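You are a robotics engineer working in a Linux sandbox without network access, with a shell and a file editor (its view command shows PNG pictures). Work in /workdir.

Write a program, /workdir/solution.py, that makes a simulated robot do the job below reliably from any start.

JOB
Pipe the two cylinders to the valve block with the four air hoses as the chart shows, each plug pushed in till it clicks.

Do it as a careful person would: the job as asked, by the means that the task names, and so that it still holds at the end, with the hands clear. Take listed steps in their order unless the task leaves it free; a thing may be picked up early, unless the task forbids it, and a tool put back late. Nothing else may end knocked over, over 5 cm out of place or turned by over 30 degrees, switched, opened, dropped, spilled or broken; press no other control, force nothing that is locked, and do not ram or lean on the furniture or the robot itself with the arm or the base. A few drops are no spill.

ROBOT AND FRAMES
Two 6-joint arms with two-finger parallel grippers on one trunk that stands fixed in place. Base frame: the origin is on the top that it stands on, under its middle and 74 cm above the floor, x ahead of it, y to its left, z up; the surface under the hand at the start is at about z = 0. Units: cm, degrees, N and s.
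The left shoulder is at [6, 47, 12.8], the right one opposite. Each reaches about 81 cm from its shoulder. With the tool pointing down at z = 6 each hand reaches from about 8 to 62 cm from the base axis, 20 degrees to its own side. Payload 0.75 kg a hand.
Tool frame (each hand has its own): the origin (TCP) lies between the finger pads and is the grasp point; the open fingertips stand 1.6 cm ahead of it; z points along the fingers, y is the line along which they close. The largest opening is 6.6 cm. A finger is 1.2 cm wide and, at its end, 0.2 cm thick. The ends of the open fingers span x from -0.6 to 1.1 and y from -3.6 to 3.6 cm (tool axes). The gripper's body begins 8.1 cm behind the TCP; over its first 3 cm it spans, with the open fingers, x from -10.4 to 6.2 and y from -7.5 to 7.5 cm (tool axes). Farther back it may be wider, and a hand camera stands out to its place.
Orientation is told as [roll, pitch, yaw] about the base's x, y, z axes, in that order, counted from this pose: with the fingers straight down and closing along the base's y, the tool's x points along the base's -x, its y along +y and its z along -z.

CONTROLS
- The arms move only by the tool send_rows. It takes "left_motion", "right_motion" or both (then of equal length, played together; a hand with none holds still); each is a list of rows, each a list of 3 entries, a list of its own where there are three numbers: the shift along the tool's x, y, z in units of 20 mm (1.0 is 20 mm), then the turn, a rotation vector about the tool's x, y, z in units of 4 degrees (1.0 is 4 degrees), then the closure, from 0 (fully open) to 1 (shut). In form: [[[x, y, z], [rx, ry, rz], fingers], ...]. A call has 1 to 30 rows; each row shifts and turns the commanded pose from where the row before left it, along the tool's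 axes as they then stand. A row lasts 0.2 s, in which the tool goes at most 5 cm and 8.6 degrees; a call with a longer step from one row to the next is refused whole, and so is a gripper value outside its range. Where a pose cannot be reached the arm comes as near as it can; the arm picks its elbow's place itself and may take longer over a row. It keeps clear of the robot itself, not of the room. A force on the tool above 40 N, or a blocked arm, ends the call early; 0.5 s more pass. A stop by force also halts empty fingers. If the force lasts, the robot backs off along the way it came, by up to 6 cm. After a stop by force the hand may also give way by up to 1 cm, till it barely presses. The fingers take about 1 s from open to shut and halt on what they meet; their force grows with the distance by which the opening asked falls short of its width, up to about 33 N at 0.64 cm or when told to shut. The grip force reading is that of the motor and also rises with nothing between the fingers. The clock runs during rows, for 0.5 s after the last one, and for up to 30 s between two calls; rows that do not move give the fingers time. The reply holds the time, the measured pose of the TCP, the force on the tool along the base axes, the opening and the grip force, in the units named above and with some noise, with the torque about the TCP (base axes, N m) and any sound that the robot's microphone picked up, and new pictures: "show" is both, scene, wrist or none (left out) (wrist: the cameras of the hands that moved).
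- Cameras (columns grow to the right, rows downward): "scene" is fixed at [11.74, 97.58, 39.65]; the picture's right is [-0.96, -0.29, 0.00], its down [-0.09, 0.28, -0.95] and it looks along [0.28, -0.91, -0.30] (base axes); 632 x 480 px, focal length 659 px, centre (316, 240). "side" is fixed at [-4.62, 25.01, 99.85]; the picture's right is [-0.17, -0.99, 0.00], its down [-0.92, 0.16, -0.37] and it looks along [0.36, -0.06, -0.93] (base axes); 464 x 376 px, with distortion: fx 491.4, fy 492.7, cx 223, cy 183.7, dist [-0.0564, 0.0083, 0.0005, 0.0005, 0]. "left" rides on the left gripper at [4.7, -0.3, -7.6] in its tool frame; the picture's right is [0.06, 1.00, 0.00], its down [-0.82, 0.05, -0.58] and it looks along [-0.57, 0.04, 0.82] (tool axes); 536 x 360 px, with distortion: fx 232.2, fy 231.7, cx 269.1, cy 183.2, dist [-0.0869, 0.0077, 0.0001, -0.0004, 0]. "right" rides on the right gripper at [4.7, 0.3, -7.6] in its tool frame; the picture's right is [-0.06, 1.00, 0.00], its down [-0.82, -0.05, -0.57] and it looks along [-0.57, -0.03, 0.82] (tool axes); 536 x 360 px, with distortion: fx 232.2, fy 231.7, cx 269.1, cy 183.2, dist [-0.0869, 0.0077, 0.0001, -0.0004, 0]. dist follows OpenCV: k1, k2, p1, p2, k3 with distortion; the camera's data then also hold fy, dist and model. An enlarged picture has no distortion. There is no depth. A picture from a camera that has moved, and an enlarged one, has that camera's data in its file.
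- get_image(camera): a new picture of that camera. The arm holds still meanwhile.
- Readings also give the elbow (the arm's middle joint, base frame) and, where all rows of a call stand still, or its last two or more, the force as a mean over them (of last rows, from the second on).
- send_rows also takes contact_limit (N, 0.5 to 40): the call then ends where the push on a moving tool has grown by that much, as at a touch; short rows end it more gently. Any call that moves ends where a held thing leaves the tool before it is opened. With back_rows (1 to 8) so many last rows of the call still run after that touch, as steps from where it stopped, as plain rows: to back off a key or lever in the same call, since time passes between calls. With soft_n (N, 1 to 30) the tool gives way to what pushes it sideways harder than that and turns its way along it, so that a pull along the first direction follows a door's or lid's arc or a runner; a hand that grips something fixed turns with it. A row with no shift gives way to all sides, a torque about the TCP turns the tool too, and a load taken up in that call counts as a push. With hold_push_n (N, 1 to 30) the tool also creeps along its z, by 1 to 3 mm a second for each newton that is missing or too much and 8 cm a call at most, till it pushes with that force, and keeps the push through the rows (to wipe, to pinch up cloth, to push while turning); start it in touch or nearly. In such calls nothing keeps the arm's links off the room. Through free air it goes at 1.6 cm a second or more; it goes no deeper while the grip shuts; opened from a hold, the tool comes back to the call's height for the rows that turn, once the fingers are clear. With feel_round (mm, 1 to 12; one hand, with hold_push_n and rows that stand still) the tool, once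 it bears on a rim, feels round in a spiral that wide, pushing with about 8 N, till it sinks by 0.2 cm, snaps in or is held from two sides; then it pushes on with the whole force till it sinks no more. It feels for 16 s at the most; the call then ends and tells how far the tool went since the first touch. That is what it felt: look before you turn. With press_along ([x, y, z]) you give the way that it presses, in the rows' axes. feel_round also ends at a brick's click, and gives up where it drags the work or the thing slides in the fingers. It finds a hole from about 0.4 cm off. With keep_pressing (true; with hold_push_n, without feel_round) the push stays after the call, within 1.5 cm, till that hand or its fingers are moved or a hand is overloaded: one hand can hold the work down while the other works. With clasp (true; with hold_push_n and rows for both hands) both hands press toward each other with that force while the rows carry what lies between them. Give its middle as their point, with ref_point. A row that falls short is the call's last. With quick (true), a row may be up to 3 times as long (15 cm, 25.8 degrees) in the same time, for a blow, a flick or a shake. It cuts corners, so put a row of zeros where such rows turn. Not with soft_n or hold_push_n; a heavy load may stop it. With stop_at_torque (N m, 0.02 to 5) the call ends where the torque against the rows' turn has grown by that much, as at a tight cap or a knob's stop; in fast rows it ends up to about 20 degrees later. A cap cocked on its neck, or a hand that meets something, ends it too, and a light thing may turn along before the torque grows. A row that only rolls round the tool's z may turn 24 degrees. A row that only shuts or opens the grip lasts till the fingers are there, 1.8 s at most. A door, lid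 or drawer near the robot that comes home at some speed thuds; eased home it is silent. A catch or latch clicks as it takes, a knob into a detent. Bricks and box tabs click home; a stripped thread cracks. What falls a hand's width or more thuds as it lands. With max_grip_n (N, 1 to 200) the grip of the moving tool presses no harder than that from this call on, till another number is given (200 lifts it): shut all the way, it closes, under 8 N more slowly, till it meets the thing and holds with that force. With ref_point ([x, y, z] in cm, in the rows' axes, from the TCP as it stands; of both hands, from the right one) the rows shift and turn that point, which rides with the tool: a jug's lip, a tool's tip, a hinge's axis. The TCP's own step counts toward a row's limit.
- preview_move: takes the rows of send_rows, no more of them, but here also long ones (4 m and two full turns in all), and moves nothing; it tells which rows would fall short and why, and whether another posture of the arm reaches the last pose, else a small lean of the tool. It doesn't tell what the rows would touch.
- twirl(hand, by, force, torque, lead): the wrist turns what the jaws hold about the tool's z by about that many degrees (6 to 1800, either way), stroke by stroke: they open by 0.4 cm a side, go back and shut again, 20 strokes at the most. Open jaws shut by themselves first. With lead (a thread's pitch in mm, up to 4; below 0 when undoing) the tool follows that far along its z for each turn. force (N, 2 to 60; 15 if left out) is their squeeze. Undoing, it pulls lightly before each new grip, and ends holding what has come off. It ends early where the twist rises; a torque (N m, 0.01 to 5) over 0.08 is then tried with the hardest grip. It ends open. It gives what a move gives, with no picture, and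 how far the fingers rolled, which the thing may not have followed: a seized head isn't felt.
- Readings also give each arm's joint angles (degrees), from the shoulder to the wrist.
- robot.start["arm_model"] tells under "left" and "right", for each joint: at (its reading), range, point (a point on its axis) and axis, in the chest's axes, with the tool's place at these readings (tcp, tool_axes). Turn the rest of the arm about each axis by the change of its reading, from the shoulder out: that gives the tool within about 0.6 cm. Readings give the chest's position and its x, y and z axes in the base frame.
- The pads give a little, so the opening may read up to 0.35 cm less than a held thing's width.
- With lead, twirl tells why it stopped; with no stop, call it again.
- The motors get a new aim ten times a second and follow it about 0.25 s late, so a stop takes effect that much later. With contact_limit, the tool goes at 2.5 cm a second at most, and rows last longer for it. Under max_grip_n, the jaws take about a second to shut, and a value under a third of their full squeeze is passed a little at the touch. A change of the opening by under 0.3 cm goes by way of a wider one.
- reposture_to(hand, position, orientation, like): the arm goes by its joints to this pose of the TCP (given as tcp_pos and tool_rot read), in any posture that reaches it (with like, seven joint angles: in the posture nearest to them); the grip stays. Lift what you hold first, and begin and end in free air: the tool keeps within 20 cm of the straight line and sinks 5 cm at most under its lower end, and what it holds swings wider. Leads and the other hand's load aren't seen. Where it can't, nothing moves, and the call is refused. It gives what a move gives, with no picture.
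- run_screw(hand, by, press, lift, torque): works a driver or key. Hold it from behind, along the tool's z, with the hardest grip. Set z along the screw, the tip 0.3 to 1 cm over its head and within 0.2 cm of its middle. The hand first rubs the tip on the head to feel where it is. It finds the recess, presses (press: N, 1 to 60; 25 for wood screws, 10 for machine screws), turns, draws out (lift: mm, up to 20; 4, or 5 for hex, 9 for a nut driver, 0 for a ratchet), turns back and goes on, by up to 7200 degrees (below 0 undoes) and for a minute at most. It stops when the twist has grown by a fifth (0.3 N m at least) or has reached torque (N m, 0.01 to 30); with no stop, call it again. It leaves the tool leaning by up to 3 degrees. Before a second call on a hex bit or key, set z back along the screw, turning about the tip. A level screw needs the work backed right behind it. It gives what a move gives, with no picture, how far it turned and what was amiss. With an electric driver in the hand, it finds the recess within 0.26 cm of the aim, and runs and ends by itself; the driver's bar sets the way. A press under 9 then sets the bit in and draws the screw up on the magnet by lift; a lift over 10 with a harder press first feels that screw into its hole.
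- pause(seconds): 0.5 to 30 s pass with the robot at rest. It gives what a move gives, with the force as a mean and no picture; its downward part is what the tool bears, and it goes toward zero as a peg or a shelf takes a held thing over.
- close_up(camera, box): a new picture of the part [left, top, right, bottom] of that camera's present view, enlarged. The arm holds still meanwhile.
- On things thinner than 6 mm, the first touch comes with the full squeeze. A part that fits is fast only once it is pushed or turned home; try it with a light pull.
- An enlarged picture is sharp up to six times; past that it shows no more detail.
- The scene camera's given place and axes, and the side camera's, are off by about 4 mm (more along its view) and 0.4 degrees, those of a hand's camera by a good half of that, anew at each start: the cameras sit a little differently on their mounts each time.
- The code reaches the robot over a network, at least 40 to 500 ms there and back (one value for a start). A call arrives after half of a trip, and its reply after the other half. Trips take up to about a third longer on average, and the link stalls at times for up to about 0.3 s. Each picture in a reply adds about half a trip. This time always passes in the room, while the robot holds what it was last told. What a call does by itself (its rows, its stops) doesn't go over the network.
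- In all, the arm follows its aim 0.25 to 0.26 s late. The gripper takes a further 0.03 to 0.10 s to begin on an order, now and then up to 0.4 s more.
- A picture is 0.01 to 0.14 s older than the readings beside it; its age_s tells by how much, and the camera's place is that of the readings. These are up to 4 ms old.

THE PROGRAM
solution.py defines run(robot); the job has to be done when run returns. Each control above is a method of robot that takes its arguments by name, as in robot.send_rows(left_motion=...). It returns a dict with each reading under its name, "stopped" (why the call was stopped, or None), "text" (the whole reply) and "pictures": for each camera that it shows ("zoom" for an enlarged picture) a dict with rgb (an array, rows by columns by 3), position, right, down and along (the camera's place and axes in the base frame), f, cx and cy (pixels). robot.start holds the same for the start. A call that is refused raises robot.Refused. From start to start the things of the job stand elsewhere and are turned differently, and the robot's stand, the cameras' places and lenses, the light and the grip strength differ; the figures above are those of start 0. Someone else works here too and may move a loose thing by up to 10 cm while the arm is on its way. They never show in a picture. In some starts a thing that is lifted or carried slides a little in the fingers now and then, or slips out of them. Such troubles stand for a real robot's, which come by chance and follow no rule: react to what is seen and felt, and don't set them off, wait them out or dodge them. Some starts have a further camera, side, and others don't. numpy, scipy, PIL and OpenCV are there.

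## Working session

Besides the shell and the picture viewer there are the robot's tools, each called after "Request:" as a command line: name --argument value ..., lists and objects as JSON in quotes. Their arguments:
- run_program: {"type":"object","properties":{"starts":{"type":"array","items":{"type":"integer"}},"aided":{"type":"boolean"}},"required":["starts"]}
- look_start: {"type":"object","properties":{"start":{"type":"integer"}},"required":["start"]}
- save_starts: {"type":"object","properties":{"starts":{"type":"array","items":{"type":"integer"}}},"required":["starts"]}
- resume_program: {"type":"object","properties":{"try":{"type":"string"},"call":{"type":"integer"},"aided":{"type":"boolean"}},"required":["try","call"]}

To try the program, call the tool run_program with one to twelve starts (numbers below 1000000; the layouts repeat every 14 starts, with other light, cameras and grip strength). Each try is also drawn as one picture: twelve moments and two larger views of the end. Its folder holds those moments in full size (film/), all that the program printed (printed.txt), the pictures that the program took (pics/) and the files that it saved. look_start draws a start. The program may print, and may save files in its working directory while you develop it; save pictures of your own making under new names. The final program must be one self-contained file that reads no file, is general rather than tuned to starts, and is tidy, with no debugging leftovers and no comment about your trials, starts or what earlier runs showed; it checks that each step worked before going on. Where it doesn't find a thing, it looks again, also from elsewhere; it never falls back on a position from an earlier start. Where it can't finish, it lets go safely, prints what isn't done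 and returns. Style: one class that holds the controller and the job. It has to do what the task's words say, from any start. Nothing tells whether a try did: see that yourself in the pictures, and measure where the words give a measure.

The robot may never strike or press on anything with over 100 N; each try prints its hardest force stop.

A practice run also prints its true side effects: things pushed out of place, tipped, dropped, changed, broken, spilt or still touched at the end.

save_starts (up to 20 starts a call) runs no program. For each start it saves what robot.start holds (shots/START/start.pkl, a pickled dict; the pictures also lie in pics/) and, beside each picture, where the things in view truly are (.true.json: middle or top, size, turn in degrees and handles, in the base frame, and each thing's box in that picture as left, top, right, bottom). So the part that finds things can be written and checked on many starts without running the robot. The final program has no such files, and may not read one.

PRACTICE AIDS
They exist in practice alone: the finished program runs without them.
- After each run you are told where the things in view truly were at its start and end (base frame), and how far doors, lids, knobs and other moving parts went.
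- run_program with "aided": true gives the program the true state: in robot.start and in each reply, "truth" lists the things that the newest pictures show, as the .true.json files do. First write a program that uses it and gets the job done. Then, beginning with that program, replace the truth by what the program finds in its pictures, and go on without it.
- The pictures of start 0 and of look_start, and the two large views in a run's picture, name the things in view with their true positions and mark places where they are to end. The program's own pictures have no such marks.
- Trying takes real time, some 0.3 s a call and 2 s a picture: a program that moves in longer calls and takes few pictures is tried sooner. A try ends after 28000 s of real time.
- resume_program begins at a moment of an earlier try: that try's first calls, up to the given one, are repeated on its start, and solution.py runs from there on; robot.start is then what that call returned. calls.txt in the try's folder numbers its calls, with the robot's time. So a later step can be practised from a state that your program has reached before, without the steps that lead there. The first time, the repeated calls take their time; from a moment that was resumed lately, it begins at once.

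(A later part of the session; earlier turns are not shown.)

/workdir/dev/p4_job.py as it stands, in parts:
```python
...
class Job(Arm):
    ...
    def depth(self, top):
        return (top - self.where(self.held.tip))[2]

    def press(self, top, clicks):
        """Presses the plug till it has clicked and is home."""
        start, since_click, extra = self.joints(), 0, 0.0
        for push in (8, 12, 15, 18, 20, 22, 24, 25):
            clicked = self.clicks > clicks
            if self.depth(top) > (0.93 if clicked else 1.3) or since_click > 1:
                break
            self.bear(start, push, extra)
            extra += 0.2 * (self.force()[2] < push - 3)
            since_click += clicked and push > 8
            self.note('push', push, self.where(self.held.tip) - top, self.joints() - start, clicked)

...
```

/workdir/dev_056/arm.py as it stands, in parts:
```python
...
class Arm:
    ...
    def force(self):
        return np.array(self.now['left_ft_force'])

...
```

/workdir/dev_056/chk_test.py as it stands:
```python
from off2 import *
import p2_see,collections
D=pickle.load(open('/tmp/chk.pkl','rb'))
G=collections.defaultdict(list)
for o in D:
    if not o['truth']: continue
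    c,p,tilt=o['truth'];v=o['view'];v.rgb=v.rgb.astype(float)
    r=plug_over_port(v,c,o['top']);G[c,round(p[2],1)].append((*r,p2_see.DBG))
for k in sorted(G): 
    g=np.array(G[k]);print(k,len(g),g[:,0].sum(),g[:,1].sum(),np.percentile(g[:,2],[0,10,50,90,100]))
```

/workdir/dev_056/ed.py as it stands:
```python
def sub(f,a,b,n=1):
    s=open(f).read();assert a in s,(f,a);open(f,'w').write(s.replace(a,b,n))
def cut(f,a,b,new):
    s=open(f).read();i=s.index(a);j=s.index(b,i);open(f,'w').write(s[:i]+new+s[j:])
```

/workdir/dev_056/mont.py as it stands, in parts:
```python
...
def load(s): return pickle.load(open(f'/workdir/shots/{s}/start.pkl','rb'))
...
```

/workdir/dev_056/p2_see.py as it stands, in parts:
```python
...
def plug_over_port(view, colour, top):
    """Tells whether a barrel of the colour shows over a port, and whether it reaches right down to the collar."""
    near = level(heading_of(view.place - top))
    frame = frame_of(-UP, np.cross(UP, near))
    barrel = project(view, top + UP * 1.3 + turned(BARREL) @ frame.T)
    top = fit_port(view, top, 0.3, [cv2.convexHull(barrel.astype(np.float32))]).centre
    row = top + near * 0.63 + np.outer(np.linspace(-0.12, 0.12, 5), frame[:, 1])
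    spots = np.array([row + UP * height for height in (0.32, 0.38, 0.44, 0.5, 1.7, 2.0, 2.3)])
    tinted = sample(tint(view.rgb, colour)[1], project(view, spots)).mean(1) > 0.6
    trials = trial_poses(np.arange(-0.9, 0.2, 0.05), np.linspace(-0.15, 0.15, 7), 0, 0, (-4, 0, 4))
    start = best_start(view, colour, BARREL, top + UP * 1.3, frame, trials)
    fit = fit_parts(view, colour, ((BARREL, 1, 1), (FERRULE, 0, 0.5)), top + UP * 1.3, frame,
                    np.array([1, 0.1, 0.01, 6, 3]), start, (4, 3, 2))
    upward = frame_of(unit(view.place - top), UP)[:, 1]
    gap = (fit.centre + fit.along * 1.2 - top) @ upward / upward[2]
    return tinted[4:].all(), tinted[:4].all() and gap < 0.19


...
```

```bash
cd /workdir/dev; cat > /tmp/z6.py <<'E'
import pickle,glob,os,re,numpy as np,collections
S=collections.Counter();N=collections.Counter();P=collections.Counter();NP=collections.Counter()
for d in sorted(glob.glob('/workdir/runs/0[45]*/log.pkl')):
    L=pickle.load(open(d,'rb'));snapped=False
    for i,o in enumerate(L):
        if not o['tag'].startswith(('lead<bear','enter<')): snapped=False;continue
        T=[t for t in o.get('truth') or [] if t['name'].endswith('hose plug')]
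        if not T: continue
        t=min(T,key=lambda t:np.linalg.norm(np.array(t['centre'])-o['left_tcp_pos']))
        if np.linalg.norm(np.array(t['centre'])-o['left_tcp_pos'])>3: continue
        z=t['centre'][2]
        j=i
        while L[j]['tag'].startswith(('lead<bear',)): j-=1
        if not L[j]['tag'].startswith('enter'):
            if 'take_standing' in L[j]['tag']: (P if 'heard: pop' in o['text'] else NP)[z]+=1
            continue
        if 'heard: snap' in o['text']: S[z]+=1;snapped=True
        elif not snapped: N[z,'next' if 'heard: snap' in L[i+1]['text'] else 'no']+=1
print('snap',sorted(S.items()));print('none',sorted(N.items()));print('pop',sorted(P.items()));print('nopop',sorted(NP.items()))
for run,port in (('056_start54',(17.5,31.5)),('056_start69',(23.3,13.2)),('056_start60',(22.5,31.5))):
    L=pickle.load(open(f'/workdir/runs/{run}/log.pkl','rb'));last=None
    for i,o in enumerate(L,1):
        for t in o.get('truth') or []:
            if t['name']=='red hose plug' and np.hypot(*(np.array(t['centre'][:2])-port))<.5 and t['centre'][2]<6.5 and t['centre'][2]!=last:
                last=t['centre'][2];print(run,i,o['tag'],last,t['tilt'],'snap' in o['text'])
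E
python /tmp/z6.py
```

```text
snap [(5.8, 60), (5.9, 155), (6.0, 54)]
none [((5.9, 'next'), 4), ((5.9, 'no'), 12), ((6.0, 'next'), 56), ((6.0, 'no'), 2), ((6.1, 'next'), 61), ((6.1, 'no'), 5), ((6.2, 'next'), 38), ((6.2, 'no'), 70), ((6.3, 'next'), 45), ((6.3, 'no'), 129), ((6.4, 'next'), 9), ((6.4, 'no'), 175), ((6.5, 'next'), 43), ((6.5, 'no'), 133), ((6.6, 'next'), 10), ((6.6, 'no'), 106), ((6.7, 'next'), 3), ((6.7, 'no'), 48), ((6.8, 'no'), 18), ((6.9, 'no'), 8), ((7.0, 'no'), 1), ((7.1, 'no'), 1)]
pop [(6.6, 2), (6.7, 4), (10.5, 1)]
nopop [(5.8, 5), (5.9, 12), (6.0, 7), (6.1, 5), (6.2, 3), (6.3, 2), (6.5, 1)]
056_start54 256 lead<bear 6.4 1 False
056_start54 257 lead<bear 6.3 1 False
056_start54 260 lead<bear 6.2 1 False
056_start54 261 lead<bear 6.1 1 False
056_start54 262 lead<bear 6.0 1 True
056_start69 384 lead<bear 6.3 3 False
056_start69 385 lead<bear 6.0 4 True
056_start69 386 lead<relax 5.9 5 False
056_start69 387 release<insert 6.0 4 False
056_start60 365 enter<insert 6.2 3 False
056_start60 367 lead<bear 6.1 4 False
056_start60 368 lead<bear 5.9 4 True
056_start60 410 lay_down<let_go 6.1 3 False
056_start60 478 lead<bear 5.9 4 False
056_start60 480 lead<bear 5.8 3 False
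```

```bash
cd /workdir/dev; cat > /tmp/e68.py <<'E'
from ed import *
sub('p4_job.py','for push in (8, 12, 15, 18, 20, 22, 24, 25):','for push in (8, 12, 15, 18, 20, 22, 24, 25, 26):')
sub('p4_job.py','if self.depth(top) > (0.93 if clicked else 1.3) or since_click > 1:','if self.depth(top) > (0.93 if since_click else 1.3) or since_click > 1 or self.force()[2] > 30:')
E
PYTHONPATH=. python /tmp/e68.py; python chk_collect.py | tail -1; cp p2_see.py /tmp/p2_keep.py; sed -i 's/^    return tinted\[4:\]/    global DBG; DBG = gap\n&/' p2_see.py; sed -i 's/np.percentile(g\[:,2\],\[0,10,50,90,100\])/np.percentile(g[g[:,0]>0,2],[0,10,50,90,97,100])/' chk_test.py; python chk_test.py; cp /tmp/p2_keep.py p2_see.py
```

```text
[(('black', 5.8), 42), (('black', 5.9), 34), (('black', 6.0), 1), (('black', 6.2), 3), (('blue', 5.8), 21), (('blue', 5.9), 50), (('blue', 6.0), 1), (('none', 0), 70), (('red', 5.8), 19), (('red', 5.9), 56), (('red', 6.0), 2), (('red', 6.1), 3), (('yellow', 5.8), 32), (('yellow', 5.9), 46)]
('black', 5.8) 42 42.0 42.0 [-0.12 -0.03 -0.    0.03  0.04  0.08]
('black', 5.9) 34 32.0 33.0 [-0.1  -0.01  0.03  0.07  0.09  0.12]
('black', 6.0) 1 1.0 1.0 [0.18 0.18 0.18 0.18 0.18 0.18]
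('black', 6.2) 3 3.0 0.0 [0.29 0.29 0.31 0.32 0.32 0.32]
('blue', 5.8) 21 21.0 21.0 [-0.06 -0.05  0.01  0.04  0.07  0.1 ]
('blue', 5.9) 50 50.0 48.0 [-0.13 -0.04  0.06  0.12  0.29  0.56]
('blue', 6.0) 1 1.0 1.0 [0.15 0.15 0.15 0.15 0.15 0.15]
('red', 5.8) 19 19.0 19.0 [-0.09 -0.05 -0.04 -0.02 -0.01 -0.  ]
('red', 5.9) 56 56.0 56.0 [-0.05 -0.02  0.03  0.09  0.12  0.13]
('red', 6.0) 2 2.0 2.0 [0.03 0.04 0.07 0.1  0.11 0.11]
('red', 6.1) 3 3.0 0.0 [0.27 0.28 0.35 0.36 0.36 0.36]
('yellow', 5.8) 32 32.0 32.0 [-0.06 -0.05 -0.01  0.01  0.01  0.03]
('yellow', 5.9) 46 40.0 44.0 [-0.05 -0.03  0.01  0.05  0.08  0.08]
```

```bash
cd /workdir; ls; ls dev; cd dev; wc -l p*.py; grep -n "DBG" p*.py; diff -r ../dev_056 . | grep -v "^Only" | head -150
```

```text
dev
dev_016
dev_024
dev_028
dev_033
dev_035
dev_036
dev_038
dev_040
dev_042
dev_043
dev_045
dev_048
dev_052
dev_056
pics
runs
shots
solution.py
solution_043.py
solution_052.py
start0
v
__pycache__
a.py
aid2.py
aided.py
arm.py
ba0.py
ba1.py
ba2.py
blk2.py
blk3.py
blk4.py
blk5.py
blk6.py
blk7.py
blk_collect.py
blk_test.py
build.py
built.py
cal.pkl
calrun.py
chartfin.py
chk_collect.py
chk_test.py
cmderr.py
ctl.py
design.py
design_r.py
devlog.py
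dry.py
drytest.py
ed.py
ev.py
exp1.py
exp_free.py
exp_peel.py
exp_push.py
exp_slip.py
exp_swing.py
fake.py
fin.py
fits.py
fric.py
hauls.py
head.txt
held_collect.py
held_test.py
hl.py
holds.py
ins.py
lay.py
lib.py
model_ba.py
mont.py
multi.py
off.py
off2.py
ovl.py
p1_geo.py
p2_see.py
p3_arm.py
p4_job.py
plan.py
probe.py
ring0.py
servo0.py
servo1.py
show.py
stiff.py
strip.py
stub.py
t_above.py
t_catch.py
t_chart.py
t_find.py
t_find2.py
t_held.py
t_lying.py
t_lying2.py
t_model.py
t_ring2.py
t_room.py
t_stand.py
t_tip.py
t_trace.py
t_trace2.py
tag.py
tails.py
tl.py
vw.py
zh.py
  168 p1_geo.py
  351 p2_see.py
  368 p3_arm.py
  971 p4_job.py
   79 plan.py
    5 probe.py
 1942 total
diff -r ../dev_056/chk_test.py ./chk_test.py
10c10
<     g=np.array(G[k]);print(k,len(g),g[:,0].sum(),g[:,1].sum(),np.percentile(g[:,2],[0,10,50,90,100]))
---
>     g=np.array(G[k]);print(k,len(g),g[:,0].sum(),g[:,1].sum(),np.percentile(g[g[:,0]>0,2],[0,10,50,90,97,100]))
diff -r ../dev_056/p4_job.py ./p4_job.py
675c675
<         return fit.centre if fit.support > 0.3 else top
---
>         return fit.centre if fit.support > 0.3 and np.linalg.norm(fit.centre - top) < doubt else top
693c693
<     def bear(self, start, push):
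---
>     def bear(self, start, push, extra=0.0):
695c695
<         the load bends it, and only the shoulder moves on from the posture start."""
---
>         the load bends it. Only the shoulder, led extra degrees further, moves on from the posture start."""
697c697
<         self.lead((start - self.joints()) * (1 - shoulder) + np.sign(push) * JOINT_PLAY * shoulder
---
>         self.lead((start - self.joints()) * (1 - shoulder) + np.sign(push) * (JOINT_PLAY + extra) * shoulder
705,706c705,706
<         start, since_click = self.joints(), 0
<         for push in (8, 12, 15, 18, 20, 22, 24):
---
>         start, since_click, extra = self.joints(), 0, 0.0
>         for push in (8, 12, 15, 18, 20, 22, 24, 25, 26):
708c708
<             if self.depth(top) > (0.93 if clicked else 1.3) or since_click > 1:
---
>             if self.depth(top) > (0.93 if since_click else 1.3) or since_click > 1 or self.force()[2] > 30:
710c710,711
<             self.bear(start, push)
---
>             self.bear(start, push, extra)
>             extra += 0.2 * (self.force()[2] < push - 3)
```

```bash
cd /workdir/dev; cat p4_job.py | sed -n 1,500p
```

```text
from p3_arm import *


class Job(Arm):

    # The chart

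    def on_chart(self, spots):
        """Points of the board, given as (to the left, up the board)."""
        place, axes = self.board()
        return place + np.insert(spots, 0, 0, axis=-1) @ axes.T

    def chart_trials(self, view, spots, around, reach, counts):
        """Trial poses of the chart, and for each the pixels at which the spots of the board would show."""
        trials = around + lattice(*np.c_[np.negative(reach), reach], np.broadcast_to(counts, 3))
        local = np.insert(spots.reshape(-1, 2), 0, 0, axis=-1) @ spin(1, CHART_LEAN).T
        turns = Rotation.from_rotvec(trials * UP, degrees=True).as_matrix()
        points = (trials * (1 - UP))[:, None] + local @ turns.transpose(0, 2, 1)
        return trials, project(view, self.origin + points @ self.plate_axes.T)

    def sight_dots(self, view):
        """Finds the chart by its eight dots and returns the colour of each port, or None."""
        blur = view.focal[0] / 130
        inks = np.dstack([cv2.GaussianBlur(tint(view.rgb, colour)[1], (0, 0), blur) for colour in COLOURS])
        probes = np.array(list(CHART_DOTS.values()))[:, None] + [(0, 0), *product((0.9, -0.9), repeat=2)]
        best = self.chart
        for reach, counts in (((10.5, 15, 24), (29, 41, 25)), ((1, 1, 4), 11)):
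            trials, pixels = self.chart_trials(view, probes, best, reach, counts)
            seen = sample(inks, pixels).reshape(len(trials), 2, 4, 5, 4)
            dots = seen[..., 0, :] - seen[..., 1:, :].mean(-2)
            winner = dots.max(2).sum((1, 2)).argmax()
            best = trials[winner]
        picks = [linear_sum_assignment(-group) for group in dots[winner]]
        weakest = min(group[pick].min() for group, pick in zip(dots[winner], picks))
        self.note('chart', best, round(weakest, 2))
        if weakest < 0.35:
            return None
        self.chart = self.other.chart = best
        return dict(zip(CHART_DOTS, (COLOURS[k] for pick in picks for k in pick[1])))

    def read_chart(self):
        for pose in self.reachable(CHART_POSES):
            self.closure = 0.0
            self.travel(*self.rise(), pose)
            colours = self.sight_dots(self.look(self.on_chart(np.array([0.0, 17.0])), 1.4))
            if colours:
                return colours
        raise RuntimeError('the chart could not be read')

    def trace_chart(self, views):
        """Measures the chart's pose more closely, on the lower border of the bright board."""
        border = np.array([(y, 0.45, 0, 1) for y in range(-20, 21)]
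                          + [(side * CHART_HALF_WIDTH, up, -side, 0) for side in (-1, 1) for up in range(1, 11)])
        for reach, gap in (((2, 2, 4), 0.4), ((0.4, 0.4, 0.8), 0.15)):
            probes = np.array([border[:, :2] + border[:, 2:] * gap, border[:, :2] - border[:, 2:] * gap])
            scores = 0
            for view in views:
                trials, pixels = self.chart_trials(view, probes, self.chart, reach, 17)
                light = np.log(cv2.GaussianBlur(view.rgb.mean(-1), (0, 0), 0.8) + 10)
                shown = in_picture(view, pixels) & (sample(covered(view, self.fingers_in(view), 6), pixels) < 0.5)
                inner, outer = np.split(np.where(shown, sample(light, pixels), np.nan), 2, axis=1)
                scores = scores + np.nansum(np.clip(inner - outer, -0.4, 0.4), axis=1)
            self.chart = self.other.chart = trials[scores.argmax()]
        self.note('traced', self.chart, round(scores.max(), 1))

    def chart_floor(self):
        """The middle of the chart's lower edge, and level axes: backward, to the left and up."""
        place, axes = self.board()
        return place, axes @ spin(1, -CHART_LEAN)

    def caught_hoses(self):
        """Colour and side of each plug behind the line of the chart's lower edge: its hose may run under it."""
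        views = []
        self.closure = 0.0
        for pose in self.reachable(EDGE_POSES):
            self.travel(*self.rise(), pose)
            views.append(self.look())
        self.trace_chart(views)
        place, axes = self.chart_floor()
        caught = set()
        for view in views:
            for colour in set(COLOURS) - set(self.seated.values()):
                for score, centre, _ in self.loose_plugs(view, colour):
                    behind, aside, _ = (centre - place) @ axes
                    if score > 0.75 and -0.5 < behind < 12 and abs(aside) < CHART_HALF_WIDTH + 12:
                        self.note('edge', colour, round(score, 2), behind, aside)
                        caught.add((colour, np.sign(aside)))
        return sorted(caught)

    # Freeing a hose that is caught under the board

    def find_catch(self, view, colour, cell=0.08):
        """Where a hose goes in under the board, and holds on it as (cost, spot, way, opening), or None."""
        place, axes = self.chart_floor()
        back, aside = np.meshgrid(np.arange(-14, -0.05, cell), np.arange(-38, 38, cell))
        floor = place + np.dstack([back, aside, np.full_like(back, HOSE_RADIUS)]) @ axes.T
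        pixels = project(view, floor)
        shown = in_picture(view, pixels) & (sample(covered(view, self.fingers_in(view), 3), pixels) < 0.5)
        inks = {ink: ndimage.binary_opening(shown & (sample(tint(view.rgb, ink)[1], pixels) > least))
                for ink, least in zip(COLOURS, (0.95, 0.45, 0.45, 0.45))}
        mask = inks.pop(colour)
        self.dbg = sample(view.rgb, pixels), mask, inks
        touching = mask & (back > -0.45) & (abs(aside) < CHART_HALF_WIDTH - 0.2)
        if not touching.any():
            return None
        hose, others = floor[mask], floor[np.any(list(inks.values()), 0)]

        def around(points, spot, radius):
            return points[np.linalg.norm(points - spot, axis=1) < radius]

        one_sided, entry = max(((np.linalg.norm(around(hose, end, 2).mean(0) - end), end)
                                for end in floor[touching][[0, -1]]), key=lambda end: end[0])
        self.note('catch', round(one_sided, 2), (entry - place) @ axes)
        if one_sided < 0.6:
            return None
        holds = []
        for point in around(hose, entry, 15.5)[::30]:
            piece = around(hose, point, 1.3)
            spot = piece.mean(0)
            _, spreads, ways = np.linalg.svd(piece - spot, full_matrices=False)
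            reach, gap = np.linalg.norm(spot - entry), np.linalg.norm(others - spot, axis=1).min(initial=2)
            if len(piece) > 100 and spreads[0] > 3 * spreads[1] and reach > 5:
                way = ways[0] * np.sign(ways[0] @ (spot - entry))
                opening = max(2 * min(gap, (place - spot) @ axes[:, 0] - 1) - 1.4, 1)
                holds.append((-min(gap, 1.2) - 0.1 * reach, spot, way, opening))
        return entry, sorted(holds, key=lambda hold: hold[0])

    def look_for_catch(self, colour):
        """Looks along this arm's half of the board, and again from further out if the hose shows no end there."""
        self.closure = 0.0
        for aside in (8, 16):
            poses = list(self.reachable((self.chart[0] - back, self.sign * (aside + out), 21, self.sign * yaw, tilt)
                                        for back, out, yaw, tilt in CATCH_POSES))
            self.travel(*poses[:1])
            view = self.look()
            for _ in range(2):
                self.trace_chart([view])
            catch = self.find_catch(view, colour)
            if catch:
                return catch
        return None

    def towing(self, spot, height, heading):
        """A pose that holds the hose over a spot, with its loose end toward heading, or None."""
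        turns = [grip_axes(level(heading), np.cross(level(heading), UP), angle) for angle in range(GRIP_ANGLE, 121, 10)]
        poses = [(np.r_[spot[:2], height] - axes[:, 2] * GRIP_AHEAD, axes) for axes in turns]
        poses = [pose for pose in poses if self.posture(*pose) is not None]
        return max(poses, key=lambda pose: min(self.room(*pose, 1)[0], 1.5), default=None)

    def tow(self, *steps):
        self.travel(*filter(None, (self.towing(*step) for step in steps)), arches=(0,))

    def take_hose(self, entry, holds, outward):
        """Takes the hose and carries it round its entry till it lies back on itself. Returns where it was taken."""
        for _, spot, way, opening in holds:
            reach = np.linalg.norm(spot - entry)
            swing = (heading_of(spot - entry) - outward + 180) % 360 - 180
            steps = [(entry + level(outward + swing * share) * reach * 0.8, reach * 0.3, outward + swing * share)
                     for share in (0.75, 0.6, 0.4) if abs(swing) > 50]
            steps.append((entry + self.chart_floor()[1] @ [-4.5, self.sign * reach * 0.75, 0], TOW_HEIGHT, outward))
            grasp = self.plan_grasp(spot + UP * 0.3, way, opening)
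            if grasp is None or abs(grasp.skew) > 12 or not all(self.towing(*step) for step in steps[-2:]):
                continue
            self.note('hold', (spot - self.origin) @ self.plate_axes, way, grasp.cost, grasp.opening)
            self.closure = 1 - (grasp.opening + 0.3) / FULL_OPENING
            self.travel((grasp.place + UP * 7, grasp.axes))
            self.line(grasp.place + UP * 2.2, grasp.axes, step=1.0)
            self.set_down(UP * GRIP_AHEAD, spot + UP * 0.15)
            self.grip(0)
            self.relax()
            self.shift(UP * 1.5)
            if not 0.07 < self.opening() < 1:
                break
            self.tow(*steps)
            return spot
        raise RuntimeError('the hose could not be taken')

    def plan_pinch(self, ways):
        """Finds poses above this arm's side edge of the board, beside it and round it."""
        backward, _, upward = self.board()[1].T
        for depth, yaw in ways:
            axes = spin(2, self.sign * yaw) @ frame_of(-upward, backward * self.sign)
            around = self.on_chart(np.array([self.sign * (CHART_HALF_WIDTH - depth), 10.5]))
            beside = around - axes[:, 2] * (depth + 6)
            above = beside + [-4, 0, 9]
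            if all(self.posture(place, axes) is not None for place in (above, beside, around)):
                self.note('pinch', depth, yaw, self.posture(around, axes) - self.offsets)
                return SimpleNamespace(above=above, beside=beside, around=around, axes=axes)
        raise RuntimeError('the edge of the chart is out of reach')

    def holds_chart(self):
        """A hold that has once slid down the board counts as lost."""
        if self.opening() < 0.12 or self.pose()[0][2] < self.pinch_height - 0.8:
            self.pinch_height = np.inf
        return self.pinch_height < np.inf

    def hold_chart(self, pinch):
        self.closure, self.pinch_height = 0.0, np.inf
        self.travel((pinch.above, pinch.axes))
        for place in (pinch.beside, pinch.around):
            self.line(place, pinch.axes, step=1.5)
        self.grip(0)
        self.pinch_height = self.pose()[0][2]
        if not self.holds_chart():
            raise RuntimeError('the chart could not be held')

    def brace_chart(self):
        """Holds the chart down, so that the table takes a share of the pull, and leans outward on it."""
        self.lead(self.bend(self.joints(), np.zeros(3), 18) + [-3.5 * self.sign, 0, 0, 0, 0, 0])

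    def slide_chart(self, pinch, short):
        self.relax()
        goal = np.r_[pinch.around[:2] - [short, 0], self.pose()[0][2]], pinch.axes
        for pose in poses_between(self.pose(), goal, 2):
            if self.holds_chart():
                self.follow([self.inverse(*pose)])
        self.relax()

    def leave_chart(self, pinch, short):
        with suppress(*self.troubles):
            self.slide_chart(pinch, short)
        self.grip(FULL_OPENING)
        self.line(pinch.beside, pinch.axes, step=1.5)
        self.travel((pinch.above, pinch.axes))
        self.rest()

    def restore_chart(self, home, allowed):
        """Looks where the chart stands and, if it was dragged along, slides it home by its side edge."""
        self.read_chart()
        for _ in range(3):
            off = self.chart - home
            if np.hypot(*off[:2]) + 0.17 * abs(off[2]) < allowed:
                break
            pinch = self.plan_pinch([SQUARE_PINCH, *PINCHES])
            try:
                self.hold_chart(pinch)
                self.chart = home
                pinch = self.plan_pinch([SQUARE_PINCH, *PINCHES])
            except self.troubles as trouble:
                self.report(trouble)
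            self.leave_chart(pinch, 0)
            self.read_chart()

    def haul(self, heading, far):
        """Pulls the held hose until it gives, rocking it where it sticks, and rising over what lies beyond the
        edge of the work. Neither arm is led further than its base joint bears. Tells whether the hose came free."""
        way, start = level(heading), self.where(UP * GRIP_AHEAD)
        strained = slack = stuck = 0
        for _ in range(60):
            if not self.other.holds_chart():
                raise RuntimeError('the chart has slipped in the fingers')
            pull, gone = -self.force() @ way, (self.where(UP * GRIP_AHEAD) - start) @ way
            if abs(self.lag[0]) > 4.5 and max(pull, self.other.force()[2]) < 6:
                self.lag = self.other.lag = np.zeros(6)
                raise RuntimeError('the arms have given way')
            hardest = min(23, 17 + 4 * (MOST_LAG - abs(self.other.lag[0])))
            spare = min((hardest - pull) / 4, MOST_LAG - abs(self.lag[0]))
            strained, stuck = max(strained, pull), (stuck + 1) * (spare < 1)
            slack = (slack + 1) * (pull < 8 and abs(self.lag[0]) < 1.5)
            self.note('haul', round(gone, 1), round(pull, 1), round(spare, 1), self.lag[0].round(1), self.other.lag[0].round(1), self.opening(), self.other.opening(), self.other.plate_spot(self.other.pose()[0]), self.other.force(), self.other.lag)
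            step = way * (gone + np.clip(spare, -0.5, 2)) + np.cross(way, UP) * -self.sign * 2.5 * (stuck % 4 > 1)
            beyond = WORK_EDGE - 1 - self.plate_spot(start + step)[1]
            pose = self.towing(start + step, TOW_HEIGHT + np.clip(1.5 * beyond, 0, 5.5), heading)
            if pose is None or self.opening() < 0.04 or slack > 2 and (strained > 10 or gone > far):
                break
            q = self.inverse(*pose)
            q[0] = np.clip(q[0], *(self.joints()[0] - self.lag[0] + np.array([-MOST_LAG, MOST_LAG])))
            self.follow([q])
            self.shot()
        return slack > 0 and self.opening() > 0.04 and self.other.holds_chart()

    def work_loose(self, heading, far, pinch):
        """Hauls in up to three goes. Between them the hose is given slack and the chart is set back."""
        start = self.pose()[0]
        for go in range(3):
            try:
                if go:
                    back, far = start - self.pose()[0], 16
                    self.shift(back * 10 / max(np.linalg.norm(back), 10))
                    self.other.slide_chart(pinch, CHART_CREEP)
                self.other.brace_chart()
                if self.haul(heading, far):
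                    return True
            except self.troubles as trouble:
                self.report(trouble)
            self.relax()
            if self.opening() < 0.04 or not self.other.holds_chart():
                break
        return False

    def draw_out(self, entry, holds):
        """A caught hose sticks fast along its length, but slides sideways when it is pulled back on itself.
        So this hand draws it off the board's corner while the other holds the chart, then lays it down in front.
        Tells whether it came free."""
        place, axes = self.chart_floor()
        ahead, out = heading_of(axes[:, 0]), axes[:, 1] * self.sign
        corner = place + out * CHART_HALF_WIDTH
        outward, inward = ahead + self.sign * (90 + PULL_ANGLE), ahead - self.sign * 95
        pinch = self.other.plan_pinch(PINCHES)
        spot = self.take_hose(entry, holds, outward)
        reach, left = np.linalg.norm(spot - entry), np.linalg.norm(corner - entry)
        self.shot()
        try:
            self.other.hold_chart(pinch)
            self.shot()
            if not self.work_loose(outward, reach * 0.3 + left + 8, pinch):
                self.grip(2)
                return False
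            clear = corner - axes[:, 0] * 14 + out * 10
            self.relax()
            self.tow((clear + out * 4, 25, ahead + 180 - self.sign * 55), (clear, 38, ahead + 180 - self.sign * 15))
            self.shot()
        finally:
            self.other.leave_chart(pinch, CHART_CREEP)
        lane = corner - axes[:, 0] * 8
        ways = ([(lane + out * 5, 35, inward - self.sign * 100)],
                [(lane - out * 6, 22, inward - self.sign * twist) for twist in (35, 100)],
                [(lane + axes[:, 0] * 2 - out * far, 1.2, inward) for far in range(32, 0, -6)])
        self.tow(*(step for steps in ways for step in [step for step in steps if self.towing(*step)][:1]))
        return True

    def try_freeing(self, colour):
        """One go at a hose. Tells whether it came free, or None if it is not caught."""
        self.other.rest()
        if not self.sightings:
            self.find_plate(self.reachable(RIGHT_PLATE_POSES))
        catch, free = self.look_for_catch(colour), False
        if catch is None:
            return None
        try:
            free = self.draw_out(*catch)
        except self.troubles as trouble:
            self.report(trouble)
            self.relax()
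        self.grip(2)
        self.shift(UP * 8)
        return free

    def free_hose(self, colour, arm):
        """Lets an arm work at a hose, and sees that the chart keeps its place. Tells whether the hose lies free."""
        home = self.chart
        for _ in range(6):
            try:
                free = arm.try_freeing(colour)
            finally:
                self.other.rest()
            if free is not None:
                self.restore_chart(home, 4 if free else 2)
            if free is not False:
                return True
        return False

    def rest(self):
        self.closure = 0.0
        self.travel(*self.rise(), (np.array([25, 40 * self.sign, 25]), FINGERS_DOWN))

    def shot(self):
        pass

    # Taking a plug

    def fingers_in(self, view):
        return view.tool[0] + finger_points(self.opening()) @ view.tool[1].T

    def loose_plugs(self, view, colour):
        """Plugs of a colour on the table or the plate as (score, centre, along)."""
        board = lattice((-CHART_HALF_WIDTH, CHART_HALF_WIDTH), (0.6, CHART_LENGTH), (0, 0), (9, 9, 1))[:, :2]
        ports = [self.port(name) + box_corners([-0.9, 0.9, -0.9, 0.9, -0.5, 2.8 * (name in self.seated)])
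                 for name in PORTS]
        hidden = np.maximum(covered(view, [self.on_chart(board), *ports]), covered(view, self.fingers_in(view), 3))
        fittings = covered(view, [self.origin + box_corners(box) @ self.plate_axes.T for box in FITTINGS])
        self.dbg = hidden
        plugs = []
        for score, centre, along in find_lying_plugs(view, colour, hidden, fittings):
            raised = centre + (view.place - centre) * FITTINGS[0, 5] / (view.place - centre)[2]
            spot = self.plate_spot(raised)[:2]
            on_plate = (spot > FITTINGS[0, 0:4:2] - 1).all() and (spot < FITTINGS[0, 1:4:2] + 1).all()
            plugs.append((score, raised if on_plate else centre, along))
        return plugs

    def plan_grasp(self, centre, along, least_opening=2.0, angles=FIRM_ANGLES):
        """The easiest way to take a lying plug, or None. The jaws may stand skew; they turn the plug as they shut."""
        best = None
        for skew, angle, lean in product((0, 12, -12, 22, -22, 32, -32, 42, -42), angles, (0, 8, -8, 16, -16)):
            cost = abs(angle - self.grip_angle) * 0.15 * (angle in FIRM_ANGLES) + lean ** 2 * 0.012 + abs(skew) * 0.1
            if best and cost >= best.cost:
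                continue
            opening, aim = least_opening + abs(skew) * 0.04, spin(2, skew) @ along
            axes = turn(aim, lean) @ grip_axes(aim, np.cross(aim, UP), angle)
            place = centre - along * 0.15 - axes[:, 2] * GRIP_AHEAD
            if any(self.posture(place + UP * z, axes) is None for z in (0, 7)):
                continue
            body, fingers = np.min([self.room(place + UP * z, axes, opening) for z in (0.3, 1.2, 2.1)], 0)
            cost += 3 * max(0, 1.4 - body) + 3 * max(0, 0.6 - fingers)
            if body > 0.5 and fingers > 0.1 and (best is None or cost < best.cost):
                best = SimpleNamespace(cost=cost, place=place, axes=axes, opening=opening, skew=skew, angle=angle)
        return best

    def plan_any_grasp(self, centre, along):
        """A firm grasp, which will do for plugging in, or else one that serves to lay the plug down elsewhere."""
        for way, angles in ((1, FIRM_ANGLES), (1, OTHER_ANGLES), (-1, (GRIP_ANGLE, *OTHER_ANGLES))):
            grasp = self.plan_grasp(centre, along * way, angles=angles)
            if grasp:
                grasp.way, grasp.firm = way, angles == FIRM_ANGLES
                return grasp
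        return None

    def above(self, grasp):
        """A pose over a grasp that leaves the open fingers room."""
        poses = [(grasp.place + UP * height, grasp.axes) for height in (7, 9, 11, 13, 15, 17)]
        return max((pose for pose in poses if self.posture(*pose) is not None),
                   key=lambda pose: min(self.room(*pose, FULL_OPENING)[1], 1.5))

    def rise(self):
        place, axes = self.pose()
        for height in (TRAVEL_HEIGHT, 17, 14, 11):
            goal = np.r_[place[:2], height]
            if place[2] < height - 1 and self.posture(goal, axes) is not None:
                return [(goal, axes)]
        return []

    def measure_lying(self, colour, centre, along, doubt):
        """Measures a plug from close by, and how much of other hoses lies beside its barrel, ahead of it and behind."""
        view = self.look(centre, 3)
        hulls = [cv2.convexHull(project(view, finger[:12]).astype(np.float32)) for finger in self.fingers_in(view)]
        fit = fit_lying_plug(view, colour, centre, along, doubt, hulls)
        if fit.support < 0.18 or fit.centre[2] < -0.5:
            self.note('lying', None, view=view, fits=[fit])
            return None
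        fit.along = unit(fit.along * (1 - UP))
        axes = frame_of(fit.along, np.cross(UP, fit.along))
        free = 1 - covered(view, [*self.fingers_in(view), fit.centre + turned(BARREL) @ axes.T], 3)
        inks = {other: tint(view.rgb, other)[1] * free for other in COLOURS[1:]}

        def clutter(lengthwise, across, colours):
            spots = fit.centre + lattice(lengthwise, across, (-0.35, -0.35), (9, 25, 1)) @ axes.T
            seen = np.max([sample(inks[other], project(view, spots.reshape(25, 9, 3))) for other in colours], 0)
            return (seen > 0.5).mean() * np.ptp(across)

        others = [other for other in inks if other != colour]
        fit.beside = clutter((-0.9, 0.9), (-1.4, 1.4), others)
        fit.ahead, fit.behind = clutter((2.3, 3.3), (-0.7, 0.7), others), clutter((-3.3, -2.3), (-0.7, 0.7), others)
        self.note('lying', fit.centre, fit.along, round(fit.support, 2), 'clutter', np.array([fit.beside, fit.ahead, fit.behind]), view=view, fits=[fit])
        return fit

    def part_hoses(self, plug, ends):
        """Sets the nearly shut fingers down at one end of a plug and opens them, to sweep other hoses aside.
        Returns the end at which that could be done: 1 for the pin's, -1 for the hose's, else None."""
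        for end, opening in product(ends, (3.6, 2.4)):
            grasp = self.plan_grasp(plug.centre + plug.along * (3.05 * end + 0.15), plug.along, opening)
            if grasp and abs(grasp.skew) < 15 and np.linalg.norm(turn_between(self.pose()[1], grasp.axes)) < 45:
                self.grip(0.7)
                self.line(grasp.place + UP * 2.2, grasp.axes, step=1.0)
                self.set_down(UP * GRIP_AHEAD, grasp.place + grasp.axes[:, 2] * GRIP_AHEAD)
                self.grip(opening + 0.8)
                self.shift(UP * 4)
                return end
        return None

    def set_down(self, point, aim):
        """Lowers the fingers in steps, and no further than to where they meet something."""
        self.creep(point, aim + UP, 0.4, within=0.15, tries=2)
        for height in (0.6, 0, -0.05):
            if self.force()[2] < 13:
                self.nudge(point, aim + UP * height - self.where(point))
        self.note('down', self.where(point) - aim)
        if (self.where(point) - aim)[2] > 0.8:
            raise RuntimeError('the fingers are blocked on their way down')

    def close_in(self, colour, centre, along):
        """Brings the open hand over a plug and measures it from there. It may have been moved meanwhile."""
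        parted = []
        for _ in range(7):
            grasp = self.plan_any_grasp(centre, along)
            if grasp is None:
                return None
            self.closure = 0.0
            far = np.linalg.norm(self.pose()[0] - centre) > 12
            self.travel(*(self.rise() if far else []), self.above(grasp))
            seen = [(score - 0.03 * np.linalg.norm(at - centre), at, way)
                    for score, at, way in self.loose_plugs(self.look(), colour)]
            score, at, way = max(seen, key=lambda plug: plug[0], default=(0, centre, along))
            self.note('near', round(score, 2), at, way)
            if score < 0.55:
                return None
            if np.linalg.norm(at - centre) < 2 and angle_between(way, along) < 25:
                plug = self.measure_lying(colour, at, way, 0.6)
                if plug is None or plug.beside < 0.06 or len(parted) > 2:
                    return plug
                ends = (-1, 1) if plug.ahead > plug.behind + 0.05 else (1, -1)
                parted.append(self.part_hoses(plug, sorted(ends, key=parted.count)))
                if parted[-1] is None:
                    return plug
            centre, along = at, way
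        return None

    def check_hold(self, colour, view=None):
        """Measures the plug between the fingers, and notes which other hoses show right beside it."""
        if not 0.95 < self.opening() < 1.4:
            raise RuntimeError('the plug is not between the fingers')
```

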